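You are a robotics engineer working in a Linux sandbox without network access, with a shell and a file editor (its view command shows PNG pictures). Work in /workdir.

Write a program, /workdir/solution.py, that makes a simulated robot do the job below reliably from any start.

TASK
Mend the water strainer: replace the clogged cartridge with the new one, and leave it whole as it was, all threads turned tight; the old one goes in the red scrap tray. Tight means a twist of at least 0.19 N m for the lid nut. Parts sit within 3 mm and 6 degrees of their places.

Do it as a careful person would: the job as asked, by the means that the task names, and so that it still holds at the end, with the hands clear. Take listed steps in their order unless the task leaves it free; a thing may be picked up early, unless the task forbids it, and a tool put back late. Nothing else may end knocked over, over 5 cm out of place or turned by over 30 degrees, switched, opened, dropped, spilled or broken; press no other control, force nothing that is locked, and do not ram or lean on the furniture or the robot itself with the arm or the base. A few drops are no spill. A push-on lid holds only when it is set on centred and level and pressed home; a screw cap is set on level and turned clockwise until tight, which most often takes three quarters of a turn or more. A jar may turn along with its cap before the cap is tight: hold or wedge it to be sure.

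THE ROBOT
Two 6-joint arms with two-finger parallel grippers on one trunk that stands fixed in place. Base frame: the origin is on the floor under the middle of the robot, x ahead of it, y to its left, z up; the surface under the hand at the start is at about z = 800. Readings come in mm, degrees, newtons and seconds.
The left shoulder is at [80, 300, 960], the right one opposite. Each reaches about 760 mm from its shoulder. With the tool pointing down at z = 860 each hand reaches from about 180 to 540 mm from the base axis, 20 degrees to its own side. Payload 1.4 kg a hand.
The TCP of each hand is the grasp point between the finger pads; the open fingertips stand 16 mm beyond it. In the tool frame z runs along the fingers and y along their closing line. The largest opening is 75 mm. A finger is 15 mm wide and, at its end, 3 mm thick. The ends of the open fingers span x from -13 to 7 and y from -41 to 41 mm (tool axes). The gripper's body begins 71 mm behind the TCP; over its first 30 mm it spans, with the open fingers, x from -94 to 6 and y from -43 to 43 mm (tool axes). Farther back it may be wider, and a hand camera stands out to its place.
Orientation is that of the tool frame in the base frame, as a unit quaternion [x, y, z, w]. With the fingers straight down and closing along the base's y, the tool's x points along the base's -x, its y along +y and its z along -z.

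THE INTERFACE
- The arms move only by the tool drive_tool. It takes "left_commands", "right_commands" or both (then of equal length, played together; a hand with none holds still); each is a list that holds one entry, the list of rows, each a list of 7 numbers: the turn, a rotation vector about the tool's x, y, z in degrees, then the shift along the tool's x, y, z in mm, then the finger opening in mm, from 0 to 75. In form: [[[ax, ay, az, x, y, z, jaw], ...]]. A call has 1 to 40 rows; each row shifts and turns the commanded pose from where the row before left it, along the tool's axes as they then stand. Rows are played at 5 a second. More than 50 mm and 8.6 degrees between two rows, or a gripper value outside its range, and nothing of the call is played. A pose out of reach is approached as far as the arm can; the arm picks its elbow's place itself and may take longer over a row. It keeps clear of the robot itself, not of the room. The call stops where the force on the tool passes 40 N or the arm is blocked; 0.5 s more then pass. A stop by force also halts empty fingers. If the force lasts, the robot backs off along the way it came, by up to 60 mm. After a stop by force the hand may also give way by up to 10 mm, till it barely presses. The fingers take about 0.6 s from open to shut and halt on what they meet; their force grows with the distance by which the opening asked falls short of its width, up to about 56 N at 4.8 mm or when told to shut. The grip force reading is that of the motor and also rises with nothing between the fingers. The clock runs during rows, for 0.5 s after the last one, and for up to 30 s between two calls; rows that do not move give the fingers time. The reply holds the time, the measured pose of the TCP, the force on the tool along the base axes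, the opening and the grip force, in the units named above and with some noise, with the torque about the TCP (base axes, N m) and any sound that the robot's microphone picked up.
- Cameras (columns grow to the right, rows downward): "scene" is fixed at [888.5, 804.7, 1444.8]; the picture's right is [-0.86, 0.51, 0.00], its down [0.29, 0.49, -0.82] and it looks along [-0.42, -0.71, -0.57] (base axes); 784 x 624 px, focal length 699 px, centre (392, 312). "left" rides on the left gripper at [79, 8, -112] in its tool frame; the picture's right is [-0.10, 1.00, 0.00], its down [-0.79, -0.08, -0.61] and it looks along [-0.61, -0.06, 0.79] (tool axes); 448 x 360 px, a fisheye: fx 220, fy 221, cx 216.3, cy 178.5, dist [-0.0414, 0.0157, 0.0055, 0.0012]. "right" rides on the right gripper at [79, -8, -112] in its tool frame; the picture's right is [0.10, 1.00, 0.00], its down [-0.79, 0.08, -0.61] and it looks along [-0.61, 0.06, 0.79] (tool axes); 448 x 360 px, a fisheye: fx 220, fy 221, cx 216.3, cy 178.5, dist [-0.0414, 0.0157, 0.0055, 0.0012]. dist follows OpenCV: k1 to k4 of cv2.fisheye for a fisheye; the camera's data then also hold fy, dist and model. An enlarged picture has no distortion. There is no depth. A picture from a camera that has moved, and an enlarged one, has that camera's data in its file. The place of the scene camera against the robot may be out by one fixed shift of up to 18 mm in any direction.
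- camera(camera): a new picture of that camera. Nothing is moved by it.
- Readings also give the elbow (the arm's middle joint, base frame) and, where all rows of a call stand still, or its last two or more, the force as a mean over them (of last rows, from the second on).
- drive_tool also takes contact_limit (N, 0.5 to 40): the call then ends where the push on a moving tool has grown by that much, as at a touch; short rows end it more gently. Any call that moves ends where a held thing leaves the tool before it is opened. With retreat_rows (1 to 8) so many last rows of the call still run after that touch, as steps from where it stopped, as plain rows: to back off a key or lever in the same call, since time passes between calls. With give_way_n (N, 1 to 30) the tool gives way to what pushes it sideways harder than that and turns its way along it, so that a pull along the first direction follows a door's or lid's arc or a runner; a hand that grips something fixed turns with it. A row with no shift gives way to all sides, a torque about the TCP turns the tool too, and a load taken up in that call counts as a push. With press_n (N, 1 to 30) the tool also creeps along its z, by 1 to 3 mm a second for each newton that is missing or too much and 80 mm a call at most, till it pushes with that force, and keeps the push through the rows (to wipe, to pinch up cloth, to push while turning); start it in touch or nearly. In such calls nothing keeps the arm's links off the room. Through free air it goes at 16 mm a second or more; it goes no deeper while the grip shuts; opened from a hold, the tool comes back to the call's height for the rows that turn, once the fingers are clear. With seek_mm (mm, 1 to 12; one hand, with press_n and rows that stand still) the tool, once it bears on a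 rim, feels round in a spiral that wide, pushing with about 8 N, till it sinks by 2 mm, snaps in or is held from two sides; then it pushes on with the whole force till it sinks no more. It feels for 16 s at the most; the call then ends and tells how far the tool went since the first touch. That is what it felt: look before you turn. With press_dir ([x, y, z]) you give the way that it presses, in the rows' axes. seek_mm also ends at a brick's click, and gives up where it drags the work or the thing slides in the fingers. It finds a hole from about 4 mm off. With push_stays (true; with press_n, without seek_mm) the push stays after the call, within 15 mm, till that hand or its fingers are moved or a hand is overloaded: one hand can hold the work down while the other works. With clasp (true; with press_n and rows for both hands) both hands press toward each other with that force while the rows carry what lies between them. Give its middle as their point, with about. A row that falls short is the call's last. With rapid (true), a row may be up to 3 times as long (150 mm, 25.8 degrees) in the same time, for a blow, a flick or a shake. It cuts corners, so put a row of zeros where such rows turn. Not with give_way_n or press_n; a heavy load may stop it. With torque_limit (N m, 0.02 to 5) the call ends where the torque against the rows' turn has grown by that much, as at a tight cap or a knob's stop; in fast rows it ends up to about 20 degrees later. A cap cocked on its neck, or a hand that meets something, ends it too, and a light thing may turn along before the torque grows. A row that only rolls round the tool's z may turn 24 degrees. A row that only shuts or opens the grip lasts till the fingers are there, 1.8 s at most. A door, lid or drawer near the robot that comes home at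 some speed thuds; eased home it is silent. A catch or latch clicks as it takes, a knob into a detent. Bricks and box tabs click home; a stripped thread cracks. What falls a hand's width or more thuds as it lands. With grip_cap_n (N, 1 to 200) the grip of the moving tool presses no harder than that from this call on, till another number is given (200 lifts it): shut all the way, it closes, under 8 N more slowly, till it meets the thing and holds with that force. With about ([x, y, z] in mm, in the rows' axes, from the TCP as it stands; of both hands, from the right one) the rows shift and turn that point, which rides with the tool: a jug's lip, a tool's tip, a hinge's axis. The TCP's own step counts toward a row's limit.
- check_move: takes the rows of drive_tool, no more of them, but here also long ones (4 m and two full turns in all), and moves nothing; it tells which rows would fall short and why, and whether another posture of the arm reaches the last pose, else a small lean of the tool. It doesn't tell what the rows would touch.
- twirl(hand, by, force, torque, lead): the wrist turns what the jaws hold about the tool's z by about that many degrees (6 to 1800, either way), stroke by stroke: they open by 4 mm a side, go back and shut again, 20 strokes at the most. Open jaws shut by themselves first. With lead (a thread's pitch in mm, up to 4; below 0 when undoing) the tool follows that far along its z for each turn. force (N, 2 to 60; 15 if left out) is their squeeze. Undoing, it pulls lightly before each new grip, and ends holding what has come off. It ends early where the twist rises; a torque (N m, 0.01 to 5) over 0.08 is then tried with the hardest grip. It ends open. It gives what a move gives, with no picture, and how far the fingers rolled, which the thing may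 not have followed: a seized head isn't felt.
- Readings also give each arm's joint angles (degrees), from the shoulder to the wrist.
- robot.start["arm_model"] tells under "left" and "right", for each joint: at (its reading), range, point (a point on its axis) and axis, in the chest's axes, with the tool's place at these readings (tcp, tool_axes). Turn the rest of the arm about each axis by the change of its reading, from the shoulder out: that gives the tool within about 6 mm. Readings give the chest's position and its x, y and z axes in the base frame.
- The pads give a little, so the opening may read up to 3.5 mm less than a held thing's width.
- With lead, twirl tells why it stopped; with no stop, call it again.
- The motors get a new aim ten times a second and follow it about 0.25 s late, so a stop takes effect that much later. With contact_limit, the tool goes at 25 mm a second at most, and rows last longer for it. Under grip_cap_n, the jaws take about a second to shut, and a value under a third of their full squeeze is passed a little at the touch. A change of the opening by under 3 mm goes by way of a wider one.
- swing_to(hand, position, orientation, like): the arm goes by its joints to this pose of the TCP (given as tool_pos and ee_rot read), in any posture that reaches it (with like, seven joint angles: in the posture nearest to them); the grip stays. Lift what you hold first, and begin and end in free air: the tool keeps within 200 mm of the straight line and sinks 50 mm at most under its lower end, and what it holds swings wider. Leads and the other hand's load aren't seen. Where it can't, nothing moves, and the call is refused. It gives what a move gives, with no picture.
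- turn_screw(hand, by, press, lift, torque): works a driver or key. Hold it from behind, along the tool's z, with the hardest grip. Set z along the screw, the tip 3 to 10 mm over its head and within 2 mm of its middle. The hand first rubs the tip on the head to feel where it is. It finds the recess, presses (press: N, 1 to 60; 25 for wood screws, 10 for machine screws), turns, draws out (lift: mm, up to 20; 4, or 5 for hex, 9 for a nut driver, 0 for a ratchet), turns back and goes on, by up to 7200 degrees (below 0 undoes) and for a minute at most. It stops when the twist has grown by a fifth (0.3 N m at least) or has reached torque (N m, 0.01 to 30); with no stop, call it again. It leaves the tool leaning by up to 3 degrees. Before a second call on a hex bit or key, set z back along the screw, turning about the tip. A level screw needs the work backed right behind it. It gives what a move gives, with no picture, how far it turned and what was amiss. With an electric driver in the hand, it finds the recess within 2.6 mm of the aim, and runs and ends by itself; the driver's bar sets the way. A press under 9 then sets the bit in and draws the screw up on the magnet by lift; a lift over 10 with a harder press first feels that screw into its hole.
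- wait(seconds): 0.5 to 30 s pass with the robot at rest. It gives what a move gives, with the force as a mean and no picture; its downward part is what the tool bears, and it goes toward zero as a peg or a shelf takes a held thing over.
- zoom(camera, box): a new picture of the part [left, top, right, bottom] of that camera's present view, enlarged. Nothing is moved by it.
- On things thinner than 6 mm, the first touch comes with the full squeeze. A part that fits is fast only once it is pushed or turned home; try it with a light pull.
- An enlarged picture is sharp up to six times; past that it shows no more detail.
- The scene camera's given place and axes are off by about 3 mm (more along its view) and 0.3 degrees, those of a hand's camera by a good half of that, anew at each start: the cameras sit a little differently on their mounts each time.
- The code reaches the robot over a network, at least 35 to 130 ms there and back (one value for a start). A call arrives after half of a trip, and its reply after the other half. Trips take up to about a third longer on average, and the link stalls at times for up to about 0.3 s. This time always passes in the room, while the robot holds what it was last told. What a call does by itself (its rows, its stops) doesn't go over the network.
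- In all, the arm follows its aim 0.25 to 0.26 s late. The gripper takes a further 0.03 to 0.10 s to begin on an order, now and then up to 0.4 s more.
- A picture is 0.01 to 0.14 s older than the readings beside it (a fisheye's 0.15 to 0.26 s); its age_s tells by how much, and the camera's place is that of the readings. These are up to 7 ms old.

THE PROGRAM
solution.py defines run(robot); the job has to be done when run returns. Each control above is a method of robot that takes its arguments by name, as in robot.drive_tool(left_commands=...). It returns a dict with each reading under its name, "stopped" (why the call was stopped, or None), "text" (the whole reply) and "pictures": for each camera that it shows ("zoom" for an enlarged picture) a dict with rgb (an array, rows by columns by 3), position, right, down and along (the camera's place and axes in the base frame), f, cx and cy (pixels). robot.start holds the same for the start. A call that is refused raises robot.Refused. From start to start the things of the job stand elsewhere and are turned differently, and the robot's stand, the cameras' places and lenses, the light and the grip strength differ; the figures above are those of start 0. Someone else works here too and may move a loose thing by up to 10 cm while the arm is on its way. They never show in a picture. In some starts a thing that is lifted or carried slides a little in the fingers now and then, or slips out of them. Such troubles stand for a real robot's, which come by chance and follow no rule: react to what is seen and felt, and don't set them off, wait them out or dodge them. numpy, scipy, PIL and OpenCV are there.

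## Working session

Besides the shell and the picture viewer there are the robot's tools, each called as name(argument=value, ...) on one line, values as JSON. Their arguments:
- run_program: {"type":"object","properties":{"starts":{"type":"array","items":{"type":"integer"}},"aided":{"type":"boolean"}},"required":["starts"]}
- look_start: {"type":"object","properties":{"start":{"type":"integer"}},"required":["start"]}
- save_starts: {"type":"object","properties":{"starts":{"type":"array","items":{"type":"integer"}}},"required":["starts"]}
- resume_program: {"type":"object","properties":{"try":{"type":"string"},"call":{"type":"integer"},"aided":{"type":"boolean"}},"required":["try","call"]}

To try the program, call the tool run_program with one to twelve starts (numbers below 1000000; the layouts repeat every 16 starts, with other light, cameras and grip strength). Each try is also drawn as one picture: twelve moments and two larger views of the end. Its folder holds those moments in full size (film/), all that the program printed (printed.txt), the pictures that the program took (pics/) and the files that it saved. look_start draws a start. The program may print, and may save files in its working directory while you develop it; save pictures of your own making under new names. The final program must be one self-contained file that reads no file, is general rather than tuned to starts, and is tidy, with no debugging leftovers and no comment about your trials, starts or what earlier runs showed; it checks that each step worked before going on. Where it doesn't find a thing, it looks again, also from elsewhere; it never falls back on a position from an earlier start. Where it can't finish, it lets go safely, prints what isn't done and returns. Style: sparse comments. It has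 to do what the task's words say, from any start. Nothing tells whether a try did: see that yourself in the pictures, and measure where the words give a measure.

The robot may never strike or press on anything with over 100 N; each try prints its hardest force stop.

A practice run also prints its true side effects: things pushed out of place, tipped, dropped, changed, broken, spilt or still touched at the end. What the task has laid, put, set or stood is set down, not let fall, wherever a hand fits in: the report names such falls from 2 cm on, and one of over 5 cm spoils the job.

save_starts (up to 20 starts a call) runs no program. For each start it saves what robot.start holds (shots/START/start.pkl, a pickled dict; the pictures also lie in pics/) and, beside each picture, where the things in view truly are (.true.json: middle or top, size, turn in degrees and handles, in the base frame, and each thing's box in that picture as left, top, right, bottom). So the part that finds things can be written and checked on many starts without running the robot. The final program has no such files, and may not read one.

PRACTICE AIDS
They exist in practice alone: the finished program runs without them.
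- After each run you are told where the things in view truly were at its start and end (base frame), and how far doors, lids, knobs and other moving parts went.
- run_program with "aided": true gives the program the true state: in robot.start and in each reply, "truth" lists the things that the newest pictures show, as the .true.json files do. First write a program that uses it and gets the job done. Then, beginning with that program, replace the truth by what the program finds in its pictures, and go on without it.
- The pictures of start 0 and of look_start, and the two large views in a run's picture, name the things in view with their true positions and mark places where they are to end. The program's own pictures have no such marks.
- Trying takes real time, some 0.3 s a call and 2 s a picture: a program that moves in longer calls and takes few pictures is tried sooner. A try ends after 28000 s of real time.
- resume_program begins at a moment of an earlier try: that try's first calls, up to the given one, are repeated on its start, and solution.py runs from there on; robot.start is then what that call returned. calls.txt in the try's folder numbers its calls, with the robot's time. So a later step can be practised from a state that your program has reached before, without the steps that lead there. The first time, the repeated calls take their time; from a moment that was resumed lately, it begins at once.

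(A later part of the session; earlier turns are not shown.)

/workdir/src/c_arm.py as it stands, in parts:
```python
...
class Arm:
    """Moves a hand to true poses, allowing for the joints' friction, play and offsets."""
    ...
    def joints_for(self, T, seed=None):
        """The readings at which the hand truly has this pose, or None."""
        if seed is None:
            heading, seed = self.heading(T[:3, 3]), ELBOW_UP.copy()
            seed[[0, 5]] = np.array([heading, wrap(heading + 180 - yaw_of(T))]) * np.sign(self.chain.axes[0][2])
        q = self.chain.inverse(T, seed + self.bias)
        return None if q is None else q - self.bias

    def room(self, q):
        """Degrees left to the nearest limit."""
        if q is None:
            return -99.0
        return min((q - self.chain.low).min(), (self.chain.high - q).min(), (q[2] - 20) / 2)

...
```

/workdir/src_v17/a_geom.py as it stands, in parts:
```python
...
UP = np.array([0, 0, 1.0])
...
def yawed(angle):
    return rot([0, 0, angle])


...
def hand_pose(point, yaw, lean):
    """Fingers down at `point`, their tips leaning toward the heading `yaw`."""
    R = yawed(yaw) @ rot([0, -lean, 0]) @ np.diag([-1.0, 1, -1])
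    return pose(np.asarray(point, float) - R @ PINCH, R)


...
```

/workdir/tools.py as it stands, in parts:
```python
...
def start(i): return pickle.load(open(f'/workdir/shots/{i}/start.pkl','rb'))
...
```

```bash
cd /workdir && sed -n '/\[39[0-9]|/,/\[480|/p' runs/022_start3/out.txt | grep -vE "sight|nudge|SLOW" | cut -c1-210 | head -90
```

```text
[393|698]    seated a nut 0.67 [ 0.1 -0.1  1.  -0.1  0.  -0. ] 0
[393|698] ===== screw on the first nut
[393|698] choose right 10 25.7 4
[396|706]    examine a nut 0.66 [-4.9  2.8 -2.2  0.3 -0.1  0. ] [ 357.  -121.9  797.8]
[398|709]    examine a nut 0.66 [ 2.5 -0.2 -3.7  0.1  0.1  0. ] [ 359.6 -122.1  796.3]
[400|712]    examine a nut 0.60 [-0.1 -1.1 -3.1  0.1 -0.  -0. ] [ 359.5 -123.2  796.9]
[400|712]    settle [-0.2 -1.7 -0.3]
[402|714]    examine a nut 0.61 [ 0.6  1.  -3.2  0.2 -0.  -0. ] [ 360.1 -122.3  796.8]
[402|714]    settle [ 0.4  0.9 -0.2]
[403|716] grasp a nut 23.1 [-2.2  0.  -0.8]
[404|718] STOP stopped in row 9 (right hand): the held thing left the tool; the commanded pose is now the measured one t: 718.3
left_tool_pos: [229.9, 298.0, 1015.9]
left_ee_rot: [0.02, 0.996, -0.007, 0.089]
left_ft_force: [0.5, -0.1, 0.4]
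left_ft_torque: [-0.01, 0.0, 0.02]
left_grip_width: 44.2
left_grasp_force: 0.0
left_joint angles: [0.3, -21.3, 0.0, 112.6, 78.4, 89.0, -2.0]
left_elbow: [-15.0, 298.8, 1207.5]
rig t_elbow: [148.0, -243.8, 1209.5]
right joints allow a turn about the tool's z of: [120.0, -120.0]
chest position: [0.1, -0.1, 960.0]
chest axes: [[1.0, 0.0, 0.0], [0.0, 1.0, 0.0], [0.0, 0.0, 1.0]]
stopped in row 9 (right hand): the held thing left the tool; the commanded pose is now the measured one
[404|718] TROUBLE Trouble('a move was stopped') play:628 < drive:642 < move:654 < rise:929 < fetch:1221 < screw_on:1445 < <lambda>:891
[404|718] LOST a nut [ 364.  -120.   863.1] lid nut [350, -116, 808] y-123 t180 | lid nut [451, 6, 858] y-153 t0 | lid nut [350, -116, 808] y-123 t180
[409|722] seek 0.51 [459.7 -78.4 794.5] -91.5 0.0 ner body [450, -50, 830] y-91 t0
[413|728] seek 0.95 [458.7 -43.7 796.3] -90.2 1.1 ner body [450, -50, 830] y-91 t0
[413|728] choose right 10 25.6 4
[415|733]    examine a nut 0.66 [-9.2  8.2 -2.   0.3 -0.  -0. ] [ 354.8 -111.8  798. ]
[417|736]    examine a nut 0.66 [ 1.7  0.9 -3.7  0.1  0.1  0. ] [ 356.5 -110.9  796.3]
[419|739]    examine a nut 0.59 [-0.7 -1.1 -2.3 -0.1 -0.1  0. ] [ 355.8 -112.   797.7]
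[419|739]    settle [-0.9 -1.1 -0.4]
[420|740] grasp a nut 23.1 [-1.  -0.4 -0.1]
[424|745]    held a nut 0.69 [ 1.   0.8 -0.9  0.7 -0.5 -0. ] tilt 0.6 23.1 1
[426|748]    servo 9.7 [2.2 0.7]
[428|750]    servo 9.2 [1.3 1.8]
[430|753]    servo 9.3 [ 0.1 -1.7]
[432|755]    servo 9.2 [-0.7 -0.1]
[435|760] dipped -6.1 [-0.3 -0.2 54.9] [-2.7 -1.4  1. ] lid nut [447, -106, 868] y-127 t178 | lid nut [451, 6, 858] y-153 t0 | lid nut [447, -106, 868] y-127 t178
[435|760] lowered 0.9 [-0.3 -0.2 54.9] [-2.7 -1.4  1. ]
[438|764] choose right 10 25.5 2
[442|769]    seated a nut 0.47 [-0.   0.1 -0.6  0.   0.  -0. ] 1440
[444|773]    seated a nut 0.66 [ 0.4 -0.8 -4.2  0.2  0.3  0. ] 1440
[446|776]    seated a nut 0.73 [ 1.1  0.4 -6.4 -0.1  0.5  0. ] 1440
[448|779]    settle [-2.2 -0.5 -4.1]
[451|783]    settle [-0.6  0.2  2.8]
[452|785] grasp a nut 23.2 [-0.2 -0.1  0.1]
[453|791] stroke 1251 23.2 [ -0.3   1.5 -12.4] [-3.5 -0.7  2.7] [2. 2. 6.] [448, -107, 858] y43 t178
[456|796]    settle [-0.3  0.3  2.9]
[460|802]    settle [-1.1  0.  -1.5]
[461|804] grasp a nut 11.7 [1.3 0.2 0.7]
[461|804] TROUBLE Trouble('the fingers missed a nut') shut_on:1190 < regrip:1412 < screw_on:1452 < <lambda>:891
[465|806] seek 0.50 [453.5 -69.7 803.1] -92.4 4.2 ner body [450, -50, 830] y-91 t0
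[468|814] seek 0.95 [461.  -46.1 796.6] -90.6 1.1 ner body [450, -50, 830] y-91 t0
[468|814] choose right 10 25.3 2
[472|824]    seated a nut 0.51 [-0.1  0.1 -3.6 -0.  -0.1 -0. ] 1251
[474|827]    seated a nut 0.65 [ 0.  -0.2 -3.2 -0.1  0.1  0. ] 1251
[476|831]    seated a nut 0.73 [ 0.3 -0.1 -5.1  0.   0.1  0. ] 1251
[478|834]    settle [-0.6  0.3 -0.4]
[479|835] grasp a nut 12.2 [-3.  -1.4  0.1]
[479|835] TROUBLE Trouble('the fingers missed a nut') shut_on:1190 < straddle:1405 < screw_on:1448 < <lambda>:891
[483|838] seek 0.50 [453.8 -76.4 802.8] -92.4 4.0 ner body [450, -50, 830] y-91 t0
[486|846] seek 0.93 [460.8 -44.5 797.3] -90.3 1.3 ner body [450, -50, 830] y-91 t0
[486|846] choose right 10 25.2 2
[490|856]    seated a nut 0.49 [ 0.   0.2 -2.2 -0.   0.  -0. ] 1251
[492|859]    seated a nut 0.67 [-0.3  0.2 -4.3 -0.2 -0.   0. ] 1251
[494|863]    seated a nut 0.73 [ 0.5  0.  -5.7  0.   0.3  0. ] 1251
[496|866]    settle [-0.1  1.   1.9]
[497|868] grasp a nut 11.7 [-2.3 -1.3 -0.6]
[497|868] TROUBLE Trouble('the fingers missed a nut') shut_on:1190 < straddle:1405 < screw_on:1448 < <lambda>:891
[501|870] seek 0.49 [453.4 -76.2 802.2] -92.4 4.1 ner body [450, -50, 830] y-91 t0
[504|878] seek 0.95 [460.7 -44.3 797. ] -90.6 1.3 ner body [450, -50, 830] y-91 t0
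[504|878] choose right 10 25.2 2
[508|888]    seated a nut 0.38 [ 0.3  0.2  0.2 -0.   0.1 -0. ] 1251
[510|892]    seated a nut 0.67 [ 0.1 -0.2 -3.3 -0.   0.2  0. ] 1251
[512|895]    seated a nut 0.72 [ 0.7  0.2 -5.8 -0.   0.4  0. ] 1251
[514|898]    settle [0.4 0.9 1.2]
[515|900] grasp a nut 12.0 [-1.2 -1.1  2.2]
[515|900] TROUBLE Trouble('the fingers missed a nut') shut_on:1190 < straddle:1405 < screw_on:1448 < <lambda>:891
[519|902] seek 0.49 [453.5 -76.6 802. ] -92.3 3.7 ner body [450, -50, 830] y-91 t0
[522|910] seek 0.94 [460.8 -44.6 797.2] -90.5 1.3 ner body [450, -50, 830] y-91 t0
[522|910] choose right 10 25.2 2
[526|920]    seated a nut 0.41 [-0.1  0.1 -2.  -0.   0.  -0. ] 1251
[528|924]    seated a nut 0.66 [ 0.2 -0.4 -3.9  0.1  0.1  0. ] 1251
[530|928]    seated a nut 0.73 [ 0.  -0.3 -5.4  0.2  0.1  0. ] 1251
[532|930]    settle [ 0.1 -0.   0.5]
[533|932] grasp a nut 11.8 [-2.1 -0.8 -0.2]
[533|932] TROUBLE Trouble('the fingers missed a nut') shut_on:1190 < straddle:1405 < screw_on:1448 < <lambda>:891
[537|935] seek 0.49 [453.5 -76.3 802.2] -92.4 4.1 ner body [450, -50, 830] y-91 t0
```

```bash
cd /workdir && for s in 30 12; do echo "=== $s"; grep -E "stroke|=====|seated|TROUBLE" runs/022_start$s/out.txt | sed -n '/screw on the second/,$p' | cut -c1-170 | awk '/stroke/{split($3,a," "); if ($3+0>200) next} {print}' ; done
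```

```text
=== 30
[255|445] ===== screw on the second nut
[283|482]    seated a nut 0.72 [-0.3  0.4  1.8 -0.2 -0.1  0. ] 1440
[285|485]    seated a nut 0.63 [ 0.8  0.7  3.8 -0.3  0.3  0. ] 1440
[287|489]    seated a nut 0.76 [-0.2  0.3  3.5 -0.2 -0.   0. ] 1440
[326|580] stroke 115 23.4 [ -1.9  -0.4 -10.3] [1.9 1.2 0.8] [ 7. 37.  3.] [392, 60, 858] y17 t0
[331|590] stroke 36 23.8 [ -0.3  -0.3 -10.6] [0.6 0.1 0.5] [15. 16.  6.] [392, 60, 858] y-62 t0
[332|591] stroke 25 23.8 [ -0.1  -0.9 -10.5] [2.5 1.1 0.1] [ 8. 19.  4.] [392, 60, 858] y-73 t0
[333|593] stroke 13 23.8 [ -0.3  -0.9 -10.5] [-0.3  1.6  0.6] [ 1. 12. 11.] [392, 60, 858] y-85 t0
[334|594] stroke 3 23.8 [ -1.1  -0.7 -10.3] [ 1.6 -0.1  0.3] [ 3. 14. 12.] [392, 60, 858] y-94 t0
[335|595] stroke -6 23.8 [ -1.   -1.  -10.5] [0.7 1.4 0.2] [ 5. 13. 21.] [392, 60, 858] y-104 t0
[336|596] stroke -12 23.8 [ -1.   -1.  -10.5] [-0.8  2.   0.5] [-4. 18. 27.] [392, 60, 858] y-110 t0
[337|597] stroke -16 23.8 [ -1.3  -0.9 -10.4] [0.  2.9 0.1] [ 0. 14. 32.] [392, 60, 858] y-114 t0
[338|598] stroke -19 23.8 [ -1.3  -0.9 -10.6] [ 1.6 -1.1  1. ] [-4. 12. 44.] [392, 60, 858] y-117 t0
[342|602]    seated a nut 0.56 [ 1.3  0.2  0.   0.   0.3 -0. ] 0
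[342|602] ===== screw on the first nut
[367|638]    seated a nut 0.65 [0.4 0.  6.1 0.1 0.2 0. ] 1440
[369|642]    seated a nut 0.83 [-0.   0.1  3.6  0.1 -0.   0. ] 1440
[371|646]    seated a nut 0.78 [ 0.7  0.7  3.7 -0.2  0.4  0. ] 1440
[410|740] stroke 116 23.5 [ -1.7   0.3 -11. ] [-1.4 -0.4 -0.5] [ 45. -34.   9.] [359, -47, 858] y-18 t0
[415|749] stroke 36 23.4 [ -1.6  -0.3 -11.3] [0.1 0.3 0. ] [25. 14.  9.] [359, -47, 858] y-98 t0
[416|750] stroke 26 23.4 [ -0.9  -1.4 -11.4] [ 2.5 -1.1  0.7] [37. 32. 14.] [359, -47, 858] y-108 t0
[417|751] stroke 16 23.4 [ -1.7  -0.4 -11.3] [ 1.8  1.2 -0.7] [16. 18.  8.] [359, -47, 858] y-118 t0
[418|753] stroke 6 23.4 [ -0.7  -2.1 -10.8] [ 1.3 -3.   0.7] [52. 23. 16.] [359, -47, 858] y-128 t0
[419|754] stroke -2 23.4 [ -1.8  -0.4 -10.5] [-0.6 -1.9  0.4] [37.  5. 25.] [359, -47, 858] y-136 t0
[420|755] stroke -7 23.4 [ -1.7  -1.4 -10.4] [ 1.6 -1.  -0.1] [42. 11. 30.] [359, -47, 858] y-141 t0
[421|756] stroke -10 23.4 [ -1.1  -1.5 -10.4] [ 1.6 -1.   0.1] [50. 17. 37.] [359, -47, 858] y-144 t0
[422|757] stroke -12 23.4 [ -1.6  -1.2 -10.3] [ 1.4 -0.5 -0.2] [36.  9. 40.] [359, -47, 858] y-146 t0
[426|761]    seated a nut 0.83 [-0.   0.7  1.8 -0.3 -0.   0. ] 0
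=== 12
[274|491] ===== screw on the second nut
[303|530]    seated a nut 0.67 [-0.3  0.   4.  -0.  -0.1  0. ] 1440
[305|534]    seated a nut 0.57 [ 0.3 -0.   5.5  0.   0.1 -0. ] 1440
[307|537]    seated a nut 0.76 [ 0.7 -0.2  3.9  0.1  0.3 -0. ] 1440
[357|642] stroke 117 23.3 [  0.5   2.1 -11.7] [-4.1  3.6 -0.8] [ 2. 36.  5.] [501, 64, 858] y0 t0
[364|653] stroke 36 23.6 [ -2.    0.1 -14.9] [ 0.1  1.1 -0.2] [-8. 12.  9.] [501, 64, 858] y-82 t0
[365|654] stroke 26 23.6 [ -1.9   0.2 -14.9] [ 2.8 -0.1 -0.3] [-11.  16.   7.] [501, 64, 858] y-92 t0
[366|655] stroke 15 23.6 [ -2.6   0.5 -15.2] [-4.2  4.   0.2] [-17.   9.   6.] [501, 64, 858] y-103 t0
[367|657] stroke 3 23.6 [ -2.9   0.9 -14.9] [-3.1  3.2  0.1] [-15.  15.  16.] [501, 64, 858] y-115 t0
[368|658] stroke -4 23.6 [ -2.3   0.8 -15.2] [-5.9  3.4  1. ] [-7. 17. 22.] [501, 64, 858] y-123 t0
[369|659] stroke -10 23.6 [ -2.7   1.1 -15.1] [-0.1  1.   0.4] [-8. 12. 33.] [501, 64, 858] y-128 t0
[370|660] stroke -13 23.6 [ -2.8   0.6 -15.1] [-3.6  1.7  0.3] [-18.  29.  36.] [501, 64, 858] y-131 t0
[371|661] stroke -15 23.6 [ -2.8   0.9 -15.6] [ 4.2 -2.3  0.6] [-18.  25.  42.] [501, 64, 858] y-132 t0
[375|665]    seated a nut 0.53 [ 0.6 -0.   1.8  0.2  0.2 -0. ] 0
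[375|665] ===== screw on the first nut
[426|728]    seated a nut 0.67 [-0.1 -0.2  3.6  0.1 -0.  -0. ] 1440
[428|732]    seated a nut 0.82 [-0.4  0.7  3.7 -0.2 -0.2  0. ] 1440
[430|735]    seated a nut 0.78 [-0.2 -0.1  3.4  0.1  0.   0. ] 1440
[484|854] stroke 115 23.4 [ -0.1   0.8 -13.1] [-2.6 -1.4 -0.2] [ 40. -48.   5.] [438, -29, 858] y-41 t0
[491|866] stroke 36 24.0 [ -0.1   0.1 -13.1] [-3.3 -1.9 -3.7] [16. -8.  7.] [438, -29, 858] y-120 t0
[492|867] stroke 26 23.9 [  0.    0.3 -13. ] [-1.8 -0.8 -1.6] [ 4. -5.  3.] [438, -29, 858] y-130 t0
[493|869] stroke 14 23.9 [ -0.2   0.1 -12.9] [-0.6  0.1 -1.3] [ 12. -14.  10.] [438, -29, 858] y-142 t0
[494|870] stroke 4 23.9 [  0.4  -1.1 -12.8] [-0.6 -2.  -0.5] [30.  3. 16.] [438, -29, 858] y-152 t0
[495|871] stroke -4 23.9 [ -0.4  -0.3 -12.9] [-0.8 -1.  -0.5] [14. -4. 25.] [438, -29, 858] y-160 t0
[496|872] stroke -8 23.9 [  0.1  -0.8 -13.1] [-0.1 -1.3 -0.3] [22. -2. 29.] [438, -29, 858] y-164 t0
[497|873] stroke -12 24.0 [  0.5  -1.  -12.5] [-0.6 -2.9 -0.3] [38.  3. 31.] [438, -29, 858] y-167 t0
[498|874] stroke -14 24.0 [ -0.6  -0.6 -12.5] [-0.1 -2.7  0.6] [-5. -4. 38.] [438, -29, 858] y-170 t0
[499|875] stroke -16 24.0 [ -0.2  -0.5 -12.8] [-1.1 -1.8  0.4] [27.  3. 41.] [438, -29, 858] y-172 t0
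[503|879]    seated a nut 0.78 [-0.   0.1  0.6 -0.1 -0.2  0. ] 0
```

```bash
cd /workdir && ls runs | sed 's/_start.*//' | sort | uniq -c | tr '\n' ' '; echo; grep -H "LOST" runs/*/out.txt | cut -c1-200
```

```text
      1 002       3 004       1 005       1 006       1 007       1 008       3 009       3 010       2 011      10 012       8 013       5 014       2 015      12 016      12 017       2 018       1 019       1 020       1 021      12 022 
runs/017_start15/out.txt:[376|632] LOST a nut [329.7 233.6 881.3] lid nut [296, 176, 808] y-42 t0 | lid nut [371, 151, 858] y-98 t0 | lid nut [296, 176, 808] y-42 t0
runs/017_start21/out.txt:[216|415] LOST the new cartridge [315.9  27.1 863.1] artridge [320, 22, 825] y154 t0 | artridge [404, 275, 829] y-76 t0 | lid nut [361, 97, 808] y-133 t0 | lid nut [351, -35, 
runs/017_start3/out.txt:[74|154] LOST a nut [ 370.9 -167.4  811.7] lid nut [362, -169, 808] y-107 t0 | lid nut [451, 6, 858] y-91 t0 | lid nut [362, -169, 808] y-107 t0
runs/022_start12/out.txt:[162|337] LOST the lid [464.2   6.  888.6] iner lid [470, 17, 854] y-124 t0 | lid nut [320, -60, 808] y-136 t0 | lid nut [309, 116, 808] y-150 t0 | lid nut [320, -60, 808] y-1
runs/022_start3/out.txt:[75|155] LOST a nut [ 397.5 -148.8  875.8] lid nut [353, -127, 808] y-126 t180 | lid nut [451, 6, 858] y-91 t0 | lid nut [353, -127, 808] y-126 t180
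runs/022_start3/out.txt:[404|718] LOST a nut [ 364.  -120.   863.1] lid nut [350, -116, 808] y-123 t180 | lid nut [451, 6, 858] y-153 t0 | lid nut [350, -116, 808] y-123 t180
runs/022_start30/out.txt:[158|317] LOST the lid [271.5  65.4 888.5] iner lid [318, 35, 812] y-104 t0 | lid nut [435, -79, 808] y-135 t0 | lid nut [265, -60, 808] y-122 t0 | lid nut [435, -79, 808] y-1
```

```bash
cd /workdir && ls runs/022_start3/dbg | grep -E "_(7[6-9]|8[0-9]|39[0-9]|40[0-9]|42[0-9])_" | grep jpg | tr '\n' ' '; cat sheet.py; cat tools.py
```

```text
034_78_over.jpg 035_79_seek.jpg 036_80_ex.jpg 037_81_over.jpg 038_82_ex.jpg 039_86_over.jpg 040_87_seek.jpg 041_89_s.jpg 159_393_s.jpg 160_393_seated.jpg 161_396_ex.jpg 162_398_ex.jpg 163_400_ex.jpg 164_402_ex.jpg 165_408_over.jpg 166_409_seek.jpg 172_423_s.jpg 173_424_held.jpg 174_426_s.jpg 175_428_s.jpg import sys,glob,cv2
from tools import *
# sheet.py run pattern size cols [slice]
d=sys.argv[1]
if d=='last': d=sorted(glob.glob('/workdir/runs/*'))[-1]
elif not d.startswith('/'): d=rundir(d)
f=sorted(sum([glob.glob(d+'/'+(p if '/' in p else 'dbg/'+p+'.jpg')) for p in sys.argv[2].split(',')],[]))
if len(sys.argv)>5: f=eval('f['+sys.argv[5]+']')
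s=int(sys.argv[3]);ims=[cv2.imread(x)[...,::-1] for x in f]
save('/workdir/v/a.png',tile([cv2.resize(i,(s,s*i.shape[0]//i.shape[1]),interpolation=cv2.INTER_AREA) for i in ims],int(sys.argv[4])));print(len(f))
import json,pickle,numpy as np,cv2
def truth(i):
    d={}
    for c in ['scene','left','right']:
        for o in json.load(open(f'/workdir/shots/{i}/pics/000_{c}.true.json'))['things']:
            d[json.dumps({a:b for a,b in o.items() if a!='box'})]=o
    return list(d.values())
def start(i): return pickle.load(open(f'/workdir/shots/{i}/start.pkl','rb'))
def save(p,rgb): cv2.imwrite(p,np.ascontiguousarray(rgb[...,::-1]))
def tile(ims,n):
    h=max(i.shape[0] for i in ims);w=max(i.shape[1] for i in ims)
    r=(len(ims)+n-1)//n
    o=np.zeros((r*h,n*w,3),np.uint8)
    for k,i in enumerate(ims):
        if i.ndim==2:i=np.dstack([i]*3)
        o[k//n*h:k//n*h+i.shape[0],k%n*w:k%n*w+i.shape[1]]=i
    return o
import glob
def load(run,pat):
    import lib
    out=[]
    for f in sorted(sum([glob.glob(rundir(run)+'/dbg/'+p+'.pkl') for p in pat.split(',')],[])):
        d,Ts,tr=pickle.load(open(f,'rb'))
        v=lib.View(dict(rgb=d['rgb'],position=d['eye'],right=d['axes'][0],down=d['axes'][1],along=d['axes'][2],f=d['f'][0],fy=d['f'][1],cx=d['centre'][0],cy=d['centre'][1],dist=d['dist']))
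        v.mask=d['mask']; v.name=f.split('/')[-1][4:-4]; v.Ts=Ts; v.truth=tr; v.extra=d; out.append(v)
    return out
def rect(v,T,r,px=400,grid=1):
    import lib
    g=(np.mgrid[0:px,0:px].transpose(1,2,0)[...,::-1]+.5)/px*2*r-r
    u=(v.project(lib.carry(T,np.dstack([g,np.zeros((px,px))])))-.5).astype(np.float32)
    im=cv2.remap(v.rgb,u[...,0],u[...,1],cv2.INTER_CUBIC)
    for k in np.arange(-int(r/grid),int(r/grid)+1)*grid:
        c=int((k+r)/2/r*px); L=8 if round(k/grid)%5==0 else 3
        cv2.line(im,(c,px//2-L),(c,px//2+L),(0,255,255),1); cv2.line(im,(px//2-L,c),(px//2+L,c),(0,255,255),1)
    return im
def draw(v,*fits,tag=''):
    im=v.rgb.copy()
    for f in fits:
        for u,h in zip(f.u,f.hits):
            if np.abs(u).max()<3000: cv2.circle(im,(int(u[0]*16-8),int(u[1]*16-8)),9,(0,255,0) if h>.4 else (255,0,0),-1,cv2.LINE_AA,4)
    cv2.putText(im,tag+' '+' '.join('%.2f'%f.score for f in fits),(5,18),0,.6,(255,255,0),2)
    return im
def notes(run):
    import pickle,glob
    f=open(rundir(run)+'/notes.pkl','rb'); out=[]
    while 1:
        try: out.append(pickle.load(f))
        except EOFError: return out

def rundir(run):
    if run.startswith('/'): return run
    return sorted(glob.glob('/workdir/runs/'+run.rstrip('/')+'*'),key=len)[0]
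```

```bash
cd /workdir && python3 sheet.py 022_start3 '038_82_ex,161_396_ex,162_398_ex,164_402_ex,173_424_held,036_80_ex' 400 3 && cp v/a.png v/b.png; ls runs/022_start20/dbg | grep -E "(ex|held).jpg" | tr '\n' ' '; python3 sheet.py 022_start20 '*_ex,*_held' 260 6 '0:30'
```

```text
6
006_12_ex.jpg 007_13_ex.jpg 032_72_held.jpg 033_78_ex.jpg 052_130_held.jpg 053_136_ex.jpg 057_144_held.jpg 061_148_held.jpg 062_154_ex.jpg 066_164_held.jpg 067_167_ex.jpg 068_168_held.jpg 070_176_ex.jpg 071_178_ex.jpg 072_180_ex.jpg 074_185_held.jpg 082_201_ex.jpg 083_203_ex.jpg 084_205_ex.jpg 086_210_held.jpg 096_230_ex.jpg 097_232_ex.jpg 098_234_ex.jpg 100_239_held.jpg 126_321_ex.jpg 127_323_ex.jpg 128_325_ex.jpg 129_327_ex.jpg 131_332_held.jpg 29
```

View /workdir/v/b.png

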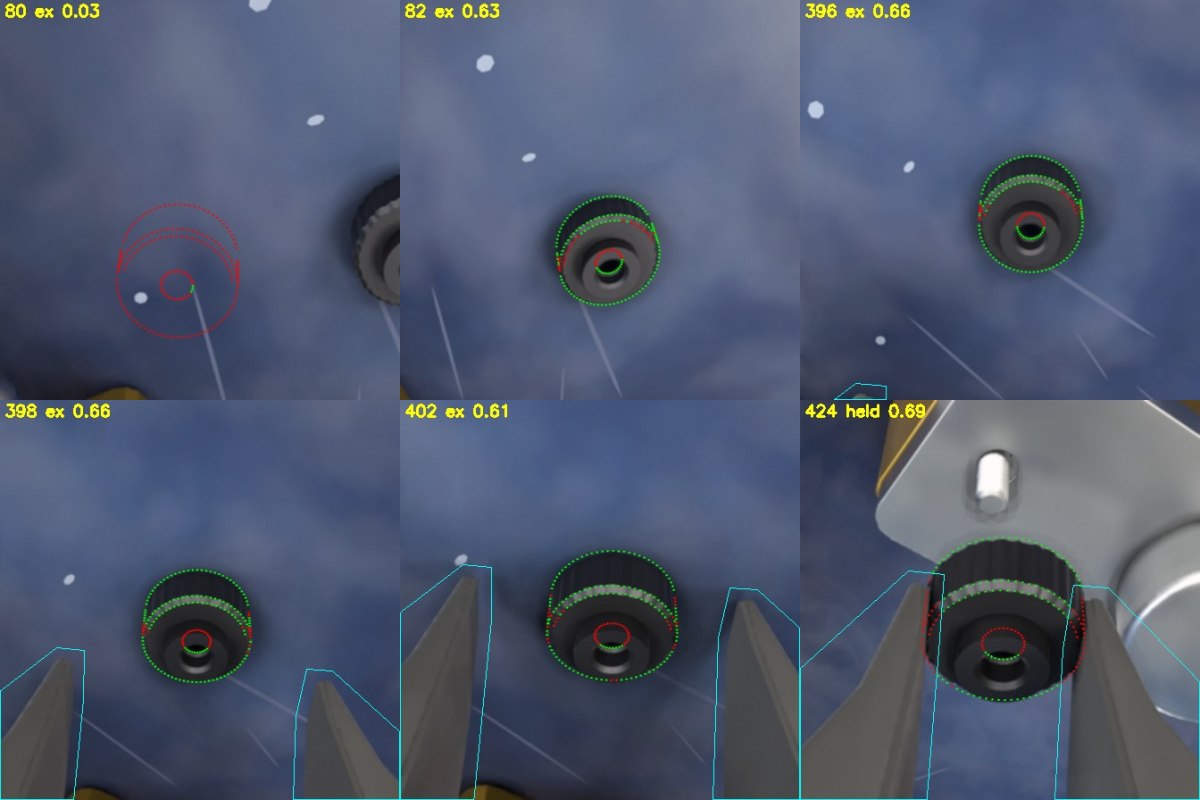

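View /workdir/v/a.png

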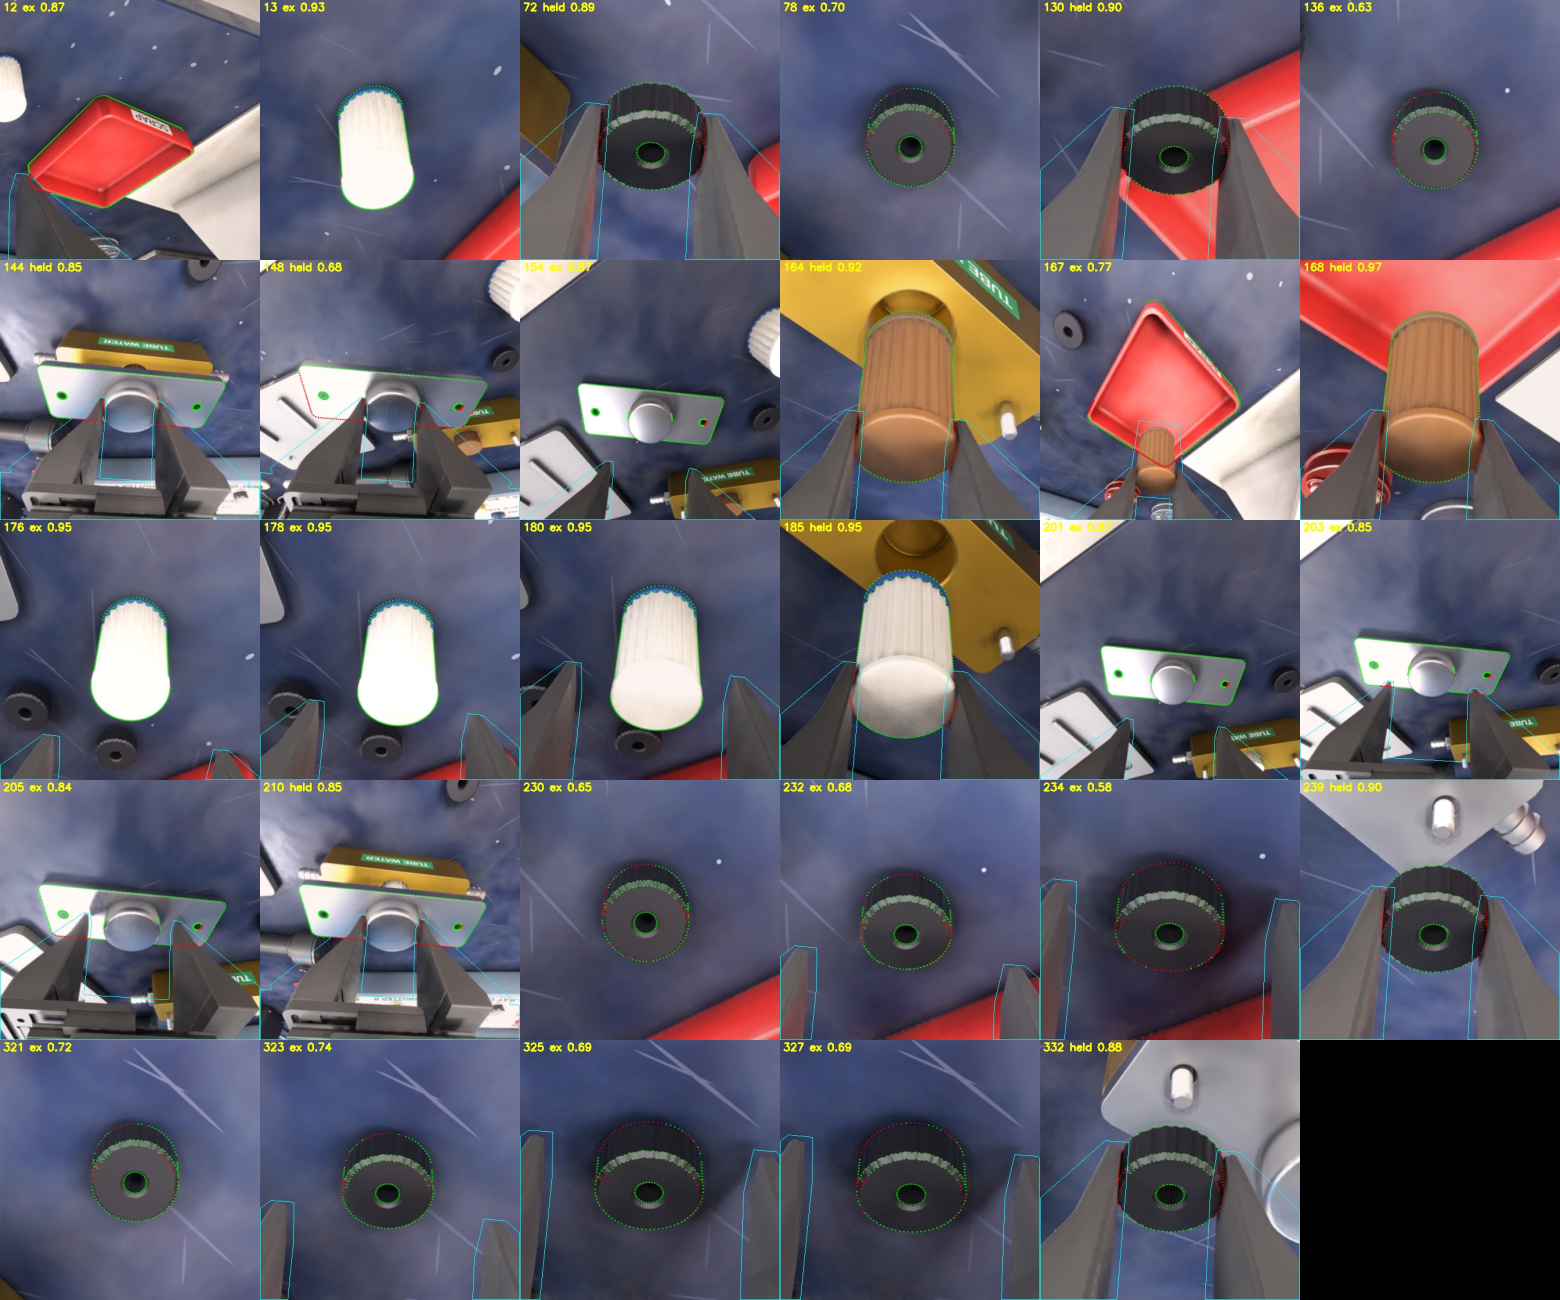

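```bash
cd /workdir && ls runs/022_start3/film runs/022_start3/pics | head -30; cat src/a_geom.py src/b_vision.py src/c_arm.py > lib.py; cat > t32.py <<'E'
from lib import *
from tools import start
class R: pass
r=R(); r.start=start(3)
a=Arm(r,'right')
print(a.chain.low,a.chain.high)
np.set_printoptions(linewidth=200,precision=0,suppress=True)
for lean in (-35,-25,45,55):
    print('lean',lean)
    for rad in (240,280,320,360,400,440,480,520):
        p=a.shoulder*[1,1,0]+yawed(35)@[rad,0,812]
        print(rad,np.array([min(a.room(a.joints_for(hand_pose(p+UP*dz,35+y,lean))) for dz in (0,70)) for y in range(-135,136,15)]))
E
python3 t32.py
```

```text
runs/022_start3/film:
00_0s.png
01_37s.png
02_73s.png
03_112s.png
04_150s.png
05_226s.png
06_288s.png
07_412s.png
08_511s.png
09_712s.png
10_834s.png
11_972s.png

runs/022_start3/pics:
000_left.json
000_left.png
000_right.json
000_right.png
000_scene.json
000_scene.png
005_right.json
005_right.png
006_zoom.json
006_zoom.png
009_zoom.json
009_zoom.png
010_right.json
010_right.png
012_zoom.json
[-148.  -88.    2.  -88.    2. -118.] [173. 118. 175.  88. 178. 118.]
lean -35
240 [15. 26. 36. 27. 19. 13.  8.  4.  1.  0.  1.  4.  8. 13. 19. 27. 36. 26. 15.]
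280 [ 7. 27. 37. 26. 17.  9.  3. -2. -5. -6. -5. -2.  3.  9. 17. 26. 37. 27.  7.]
320 [  2.  22.  37.  25.  14.   4.  -4. -11. -15. -17. -15. -11.  -4.   4.  14.  25.  37.  22.   2.]
360 [ -1.  18.  36.  22.   9.  -3. -14. -28. -99. -99. -99. -28. -14.  -3.   9.  22.  36.  18.  -1.]
400 [ -4.  16.  33.  17.   2. -16. -99. -99. -99. -99. -99. -99. -99. -16.   2.  17.  33.  16.  -4.]
440 [ -6.  13.  29.  11. -12. -99. -99. -99. -99. -99. -99. -99. -99. -99. -12.  11.  29.  13.  -6.]
480 [ -8.  11.  24.  -0. -99. -99. -99. -99. -99. -99. -99. -99. -99. -99. -99.  -0.  24.  11.  -8.]
520 [ -9.  10.  13. -99. -99. -99. -99. -99. -99. -99. -99. -99. -99. -99. -99. -99.  13.  10.  -9.]
lean -25
240 [ 8. 26. 35. 30. 24. 19. 15. 12. 10. 10. 10. 12. 15. 19. 24. 30. 35. 26.  8.]
280 [ 3. 21. 37. 30. 23. 16. 11.  8.  5.  4.  5.  8. 11. 16. 23. 30. 37. 21.  3.]
320 [-1. 18. 34. 28. 20. 12.  6.  1. -2. -3. -2.  1.  6. 12. 20. 28. 34. 18. -1.]
360 [ -3.  15.  32.  25.  15.   7.  -1.  -8. -13. -15. -13.  -8.  -1.   7.  15.  25.  32.  15.  -3.]
400 [ -5.  13.  30.  21.   9.  -2. -16. -99. -99. -99. -99. -99. -16.  -2.   9.  21.  30.  13.  -5.]
440 [ -7.  11.  28.  15.  -0. -99. -99. -99. -99. -99. -99. -99. -99. -99.  -0.  15.  28.  11.  -7.]
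480 [ -8.  10.  22.   4. -99. -99. -99. -99. -99. -99. -99. -99. -99. -99. -99.   4.  22.  10.  -8.]
520 [ -9.   8.  11. -99. -99. -99. -99. -99. -99. -99. -99. -99. -99. -99. -99. -99.  11.   8.  -9.]
lean 45
240 [-37. -27. -16.  -1.  17.  26.  17.   9.   4.   2.   4.   9.  17.  26.  17.  -1. -16. -27. -37.]
280 [-36. -26. -13.   3.  22.  34.  24.  16.  12.  10.  12.  16.  24.  34.  22.   3. -13. -26. -36.]
320 [-35. -24. -11.   6.  25.  42.  32.  25.  20.  19.  20.  25.  32.  42.  25.   6. -11. -24. -35.]
360 [-35. -23.  -9.   8.  28.  45.  41.  33.  29.  28.  29.  33.  41.  45.  28.   8.  -9. -23. -35.]
400 [-38. -22.  -8.  10.  30.  44.  49.  43.  39.  37.  38.  43.  49.  44.  30.  10.  -8. -22. -38.]
440 [-99. -99. -16.   7.  28.  38.  44.  48.  49.  47.  49.  48.  44.  38.  28.   7. -16. -99. -99.]
480 [-99. -99. -99.  -5.  23.  32.  38.  42.  45.  46.  45.  42.  38.  32.  23.  -5. -99. -99. -99.]
520 [-99. -99. -99. -99.  11.  24.  32.  36.  39.  40.  39.  36.  32.  24.  11. -99. -99. -99. -99.]
lean 55
240 [-43. -36. -26. -13.   5.  26.  13.   2.  -5.  -8.  -5.   2.  13.  26.   5. -13. -26. -36. -43.]
280 [-42. -34. -23.  -9.  11.  32.  19.   9.   2.   0.   2.   9.  19.  32.  11.  -9. -23. -34. -42.]
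320 [-41. -32. -21.  -5.  16.  34.  26.  17.  11.   9.  11.  17.  26.  34.  16.  -5. -21. -32. -41.]
360 [-41. -31. -19.  -2.  21.  34.  35.  25.  20.  18.  20.  25.  35.  34.  21.  -2. -19. -31. -41.]
400 [-99. -41. -17.   1.  24.  35.  43.  35.  29.  27.  29.  35.  43.  35.  24.   1. -17. -41. -99.]
440 [-99. -99. -99.  -2.  27.  36.  44.  44.  39.  37.  39.  44.  44.  36.  27.  -2. -99. -99. -99.]
480 [-99. -99. -99. -18.  23.  35.  43.  48.  49.  47.  49.  48.  43.  35.  23. -18. -99. -99. -99.]
520 [-99. -99. -99. -99.  12.  28.  37.  42.  45.  46.  45.  42.  37.  28.  12. -99. -99. -99. -99.]
```

```bash
cd /workdir && cp -r src src_v22 && cat ed.py && cat mock.py | head -150 && cat src/e_x4.py
```

```text
def edit(path, *pairs):
    s = open('/workdir/src/' + path).read()
    for old, new in zip(pairs[::2], pairs[1::2]):
        if isinstance(old, tuple):
            a = s.index(old[0]); old = s[a:s.index(old[1], a + 1)] if old[1] else s[a:]
        assert s.count(old) == 1, (s.count(old), old)
        s = s.replace(old, new)
    open('/workdir/src/' + path, 'w').write(s)
import sys, os, importlib.util, numpy as np, cv2
from tools import truth, start
N=int(sys.argv[1]); os.makedirs('/tmp/mock/%d'%N,exist_ok=True); os.chdir('/tmp/mock/%d'%N); os.system('rm -rf dbg')
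spec=importlib.util.spec_from_file_location('sol',os.environ.get('SOL','/workdir/solution.py')); S=importlib.util.module_from_spec(spec); spec.loader.exec_module(S)
from scipy.spatial.transform import Rotation
globals().update({k:v for k,v in S.__dict__.items() if not k.startswith('__') and k not in('start','truth')})
rng=np.random.default_rng(N)
if len(sys.argv)<3: S.shot=lambda *a:None
class Mock:
    class Refused(Exception): pass
    def __init__(s):
        s.start=start(N); s.t=0; tr={o['name']:o for o in truth(N)+truth((N+16)%32)}; s.tr=tr; tr.setdefault('scrap tray',dict(centre=[405,155],yaw=-90))
        def P(n,z): o=tr[n]; return pose([*o['centre'][:2],z],yawed(o['yaw']))
        s.B=P('strainer body',800); s.tray=P('scrap tray',800); s.board=P('spares board',800) if 'spares board' in tr else pose([400,-400,800])
        s.parts={'lid':raised(s.B,42),'old':raised(s.B,8),'new':P('new cartridge',800),1:s.B@pose([56,0,50]),-1:s.B@pose([-56,0,50])}
        s.thread={1:[1,0.],-1:[-1,0.]}
        s.A={}
        for side in('left','right'):
            a=Arm(s,side); a.cmd=a.read.copy(); a.bias=rng.normal(0,1,6)*[.7,.7,1,2,2,2]; a.part=None; a.cam=dict(s.start['pictures'][side]); a.cam0=a.read.copy(); a.cap=200; a.tz=0; s.A[side]=a
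        s.worst=99; n=int(os.environ.get('SLIP',0)); s.slips={k:n for k in s.parts}; s.moves=dict(s.slips)
    def support(s,k,T):
        p=carry(inv(s.B),T[:3,3])
        if k in(1,-1) and abs(abs(p[0])-56)<14 and abs(p[1])<14: return 854 if np.hypot(abs(p[0])-56,p[1])<3 else 861
        if k=='lid' and np.hypot(*p[:2])<20: return 842 if np.hypot(*p[:2])<4 else 861
        if k in('new','old') and np.hypot(*p[:2])<20: return 808 if np.hypot(*p[:2])<4 or p[2]<35 else 842
        return 804 if np.linalg.norm(T[:2,3]-s.tray[:2,3])<50 else 800
    def reply(s):
        r={'t':s.t,'stopped':None,'text':''}
        for side,a in s.A.items():
            T=a.chain.forward(a.q); r.update({side+'_tool_pos':T[:3,3],side+'_ee_rot':Rotation.from_matrix(T[:3,:3]).as_quat(),side+'_joint angles':list(np.insert(a.q,2,0)),side+'_grip_width':a.width,side+'_ft_force':[0,0,0],side+'_ft_torque':[0,0,a.tz]})
        return r
    def swing_to(s,hand,position,orientation,like=None):
        s.A[hand].cmd=pose(position,Rotation.from_quat(orientation).as_matrix()); return s.reply()
    def drive_tool(s,rapid=False,grip_cap_n=None,torque_limit=None,**k):
        (key,(rows,)),=k.items(); a=s.A[key.split('_')[0]]; assert len(rows)<=40; a.cap=grip_cap_n or a.cap; text=''
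        W={'lid':(18,43.8),'old':(45,31),'new':(45,31),1:(11,23.5),-1:(11,23.5)}
        for r in rows:
            assert 0<=r[6]<=75 and np.linalg.norm(r[3:6])<=50*(1+2*rapid) and np.linalg.norm(r[:3])<=8.6*(1+2*rapid)
            a.cmd=a.cmd@pose(r[3:6],rot(r[:3])); aim=a.chain.inverse(a.cmd,a.q); s.t+=.2
            if aim is None or (aim<a.chain.low).any() or (aim>a.chain.high).any(): print('OUT OF REACH',aim); text='out of reach'; continue
            before=a.T; q0=a.q; a.q=np.clip(a.q,aim-FRICTION*1.1,aim+FRICTION*1.1); a.tz=0
            if a.part is not None and r[6]>W[a.part][1]:
                T=s.parts[a.part]; k=a.part
                if k not in s.thread:
                    z=s.support(k,T); p=carry(inv(s.B),T[:3,3])
                    if T[2,3]-z>4: print('FALL',k,T[2,3]-z)
                    s.parts[k]=pose([*T[:2,3],z],yawed(yaw_of(T)))
                    if z==854: s.thread[k]=[np.sign(p[0]),1440.]; s.parts[k]=s.B@pose([56*np.sign(p[0]),0,54])
                    if z in(842,808): s.parts[k]=raised(s.B,z-800)
                a.part=None
            if a.part is None and r[6]==0:
                for k,T in s.parts.items():
                    if np.linalg.norm(carry(T,[0,0,W[k][0]])-a.pinch)<6.5 and not(k in('old','new') and np.linalg.norm(gap(s.parts['lid'],raised(s.B,42))[:3])<5): a.part=k; a.grip=inv(a.T)@T
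            a.width=r[6] if a.part is None else W[a.part][1]
            k=a.part
            if k in s.thread:
                th=s.thread[k]; d=wrap(yaw_of(a.T)-yaw_of(before)); lim=-10-(min(a.cap,56)/56*.6)/.02; th[1]=min(max(th[1]+d,min(lim,th[1])),1440)
                if d<=.05: a.tz=.06+max(0,-10-th[1])*.02
                s.parts[k]=s.B@pose([56*th[0],0,50+max(0,th[1])/360])
                if a.pinch[2]-(s.parts[k][2,3]+12)>4:
                    if th[1]>=1440: del s.thread[k]; a.grip=inv(before)@pose(s.parts[k][:3,3])
                    else: a.q[1:3]=q0[1:3]
                elif a.pinch[2]<s.parts[k][2,3]+9: a.q[1:3]=q0[1:3]
            elif k is not None:
                for _ in range(2):
                    T=a.T@a.grip; z=s.support(k,T)
                    if T[2,3]<z: a.q[1]+=(z-T[2,3])/a.levers(T[:3,3])[2,1]
                s.parts[k]=a.T@a.grip
            if a.part is not None and a.part not in s.thread and s.slips.get(a.part,0)>0 and rng.random()<.06:
                k=a.part; T=s.parts[k]; p=carry(inv(s.B),T[:3,3])
                if T[2,3]>830 and (abs(p[0])>150 or abs(p[1])>70) and (k=='old' or np.linalg.norm(T[:2,3]-s.tray[:2,3])>110):
                    s.slips[k]-=1; s.parts[k]=pose([*(T[:2,3]+rng.normal(0,10,2)),s.support(k,T)],yawed(yaw_of(T)+rng.normal(0,15))); a.part=None; a.width=0; print('SLIP',k,S.CALLS[0])
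                    a.cmd=a.chain.forward(a.q); r=s.reply(); r['stopped']='left the tool'; return r
            for k,T in s.parts.items():
                if s.moves.get(k,0)>0 and a.part is None and T[2,3]<803 and np.linalg.norm(T[:2,3]-a.pinch[:2])<120 and rng.random()<.02:
                    S2=shifted(T,[*rng.uniform(-70,70,2),0]); p=carry(inv(s.B),S2[:3,3]); m=60*(k=='lid')
                    if S2[0,3]>250+m and(abs(p[0])>120+m or abs(p[1])>50+m) and np.linalg.norm(S2[:2,3]-s.tray[:2,3])>100+m and all(np.linalg.norm(S2[:2,3]-O[:2,3])>40+60*('lid' in(k,j)) for j,O in s.parts.items() if j!=k):
                        s.moves[k]-=1; s.parts[k]=S2; print('MOVE',k,S.CALLS[0])
            if a.side=='left':
                H=carry(a.T,[[x,y,z] for x,y,z in[(0,41,16),(0,-41,16),(-94,70,-71),(-94,-70,-71),(6,70,-71),(6,-70,-71),(100,25,-112),(100,-25,-112),(-140,0,-230)]])
                L=s.tr.get('strainer leaflet')
                if L and s.t>12:
                    d=np.max([s.tray[1,3]+78-H[:,1],L['centre'][0]-96+np.maximum(H[:,2]-800,0)*.505-H[:,0],H[:,2]-1065],0).min(); s.worst=min(s.worst,d)
        s.t+=.6; r=s.reply(); r['text']=text; return r
    def picture(s,side,box=None):
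        a=s.A[side]; c=dict(a.cam); M=a.chain.forward(a.q)@inv(a.cam0); ax=np.array([c['right'],c['down'],c['along']])@M[:3,:3].T; c['position']=carry(M,c['position'])
        size=(360,448)
        if box is not None:
            u=(np.array([box[0]+box[2],box[1]+box[3]])/2-[c['cx'],c['cy']])/c['f']; t=np.linalg.norm(u)+1e-9
            d=np.r_[u/t*np.sin(t),np.cos(t)]@ax; r=np.cross(ax[1],d); r/=np.linalg.norm(r); ax=np.array([r,np.cross(d,r),d])
            size=(500,500); f=250/np.tan((box[2]-box[0])/2/c['f']); c=dict(position=c['position'],f=f,cx=250,cy=250)
        c['right'],c['down'],c['along']=ax; c['rgb']=np.zeros((*size,3),np.uint8)
        v=View(c,a.T@inv(a.chain.forward(a.q))); im=np.full((*size,3),(170,165,155),np.uint8)
        def poly(P,col,hull=True):
            if ((P-v.eye)@v.axes[2]).min()<5 and hull: return
            P=P[(P-v.eye)@v.axes[2]>5]
            if len(P)<3: return
            u=np.int32(np.clip(v.project(P)-.5,-2e4,2e4)*16); cv2.fillPoly(im,[cv2.convexHull(u) if hull else u],col,cv2.LINE_AA,4)
        def prism(T,sol,side,top):
            a_,b_=(carry(T,outline(sol,z,1.5)[0]) for z in sol[5:7]); poly(np.vstack([a_,b_]),side); poly(b_,top)
        for x in range(235,800,95):
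            for y in range(-700,600,100): poly(carry(pose([x+47.5,y,800]),outline((0,0,48.5,51,.1,0,0),0,20)[0]),(45,55,95),False)
        prism(s.board,(0,0,100,85,8,0,6),(90,90,90),(150,150,150)); prism(s.tray,(0,0,60,60,9,0,30),(170,30,30),(200,40,40))
        prism(s.B,BODY,(110,85,20),(210,165,45))
        def studs(z):
            for e in(1,-1): prism(s.B,disc(56*e,3,z,61),(220,220,225),(150,150,160))
        studs(42)
        def key(k): return s.parts[k][2,3]+{'old':-30,'new':-30}.get(k,0)*(s.parts[k][2,3]<842)
        for k in sorted(s.parts,key=key):
            T=s.parts[k]
            if k=='lid':
                prism(T,lid_solids(0)[0],(75,75,85),(175,175,180))
                for e in(1,-1): prism(T,disc(56*e,3.7,7.8,7.8),(30,30,30),(30,30,30))
                prism(T,lid_solids(0)[1],(110,110,115),(200,200,205))
            elif k in(1,-1):
                prism(T,knurl(0,0),(15,15,17),(70,70,72)); prism(T,disc(0,11.2,16,16),(38,38,42),(38,38,42)); prism(T,disc(0,3.2,15.06,15.06),(5,5,5),(5,5,5))
            else:
                z=max(2,842-T[2,3]) if np.linalg.norm(T[:2,3]-s.B[:2,3])<6 else 2
                prism(T,disc(0,15.7,z,49.5),*([(100,58,30),(190,125,80)] if k=='old' else[(195,190,185),(250,250,250)]))
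        c['rgb']=np.clip(im+rng.normal(0,1.5,im.shape),0,255).astype(np.uint8); s.t+=.1
        return {'t':s.t,'pictures':{'zoom' if box else side:c}}
    def camera(s,camera): return s.picture(camera)
    def zoom(s,camera,box):
        assert 0<=box[0]<box[2]<=448 and 0<=box[1]<box[3]<=360, box
        return s.picture(camera,box)
m=Mock(); S.run(m)
print(N,'t %.0f'%m.t,'calls',S.CALLS[0],'leaflet %.0f'%m.worst,m.thread,{k:np.round(carry(inv(m.B if k!='old' else m.tray),T[:3,3])).tolist() for k,T in m.parts.items()},'troubles',open('out.txt').read().count('TROUBLE'))

def dev_steps(job, steps):
    def x():
        arm = job.arm = job.right; pics = []
        def pic():
            d = arm.robot.camera(camera='right')['pictures']['right']; pics.append((arm.read, {k: v for k, v in d.items() if k != 'rgb'})); pickle.dump(pics, open('pics.pkl', 'wb'))
        for r in (300, 400, 465):
            p = arm.shoulder * [1, 1, 0] + yawed(30) @ [r, 0, 905]
            arm.move(arm.within_reach(hand_pose(p + UP * 35, 30, 10)), step=30); arm.move(hand_pose(p, 30, 10), step=10); pic()
            log('radius', r, arm.q, (arm.aim - arm.q) * 10)
            for j in (1, 2):
                e = np.eye(6)[j]; base = arm.q.copy(); a0 = arm.lead(base); a0[j] = base[j]
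                out = []
                for d in [*np.arange(-.5, -4.6, -.5), *np.arange(-3, 3.1, .5)]:
                    arm.play([a0 + e * d] * 2); out.append('%.1f:%.2f' % (d, arm.q[j] - base[j]))
                log('joint', j, ' '.join(out))
                arm.move(hand_pose(p + UP * 25, 30, 10), step=10, still=0); arm.move(hand_pose(p, 30, 10), step=10)
            for d in (-2.5, -3.5, 2.5, -4.5, 2):
                arm.rest(rows=5); base = arm.q.copy(); a0 = arm.lead(base); a0[1] = base[1]
                arm.play([a0 + np.eye(6)[1] * d * k for k in (.5, .7, .85, 1, 1, 1, 1)]); log('shot', d, (arm.q - base) * 10, arm.force)
        for yaw, lean in ((110, 10), (-50, 10), (30, 30)):
            arm.move(hand_pose([330, -150, 930], yaw, lean), step=30); arm.play([arm.aim] * 4); pic()
    return [('x', x)]
```

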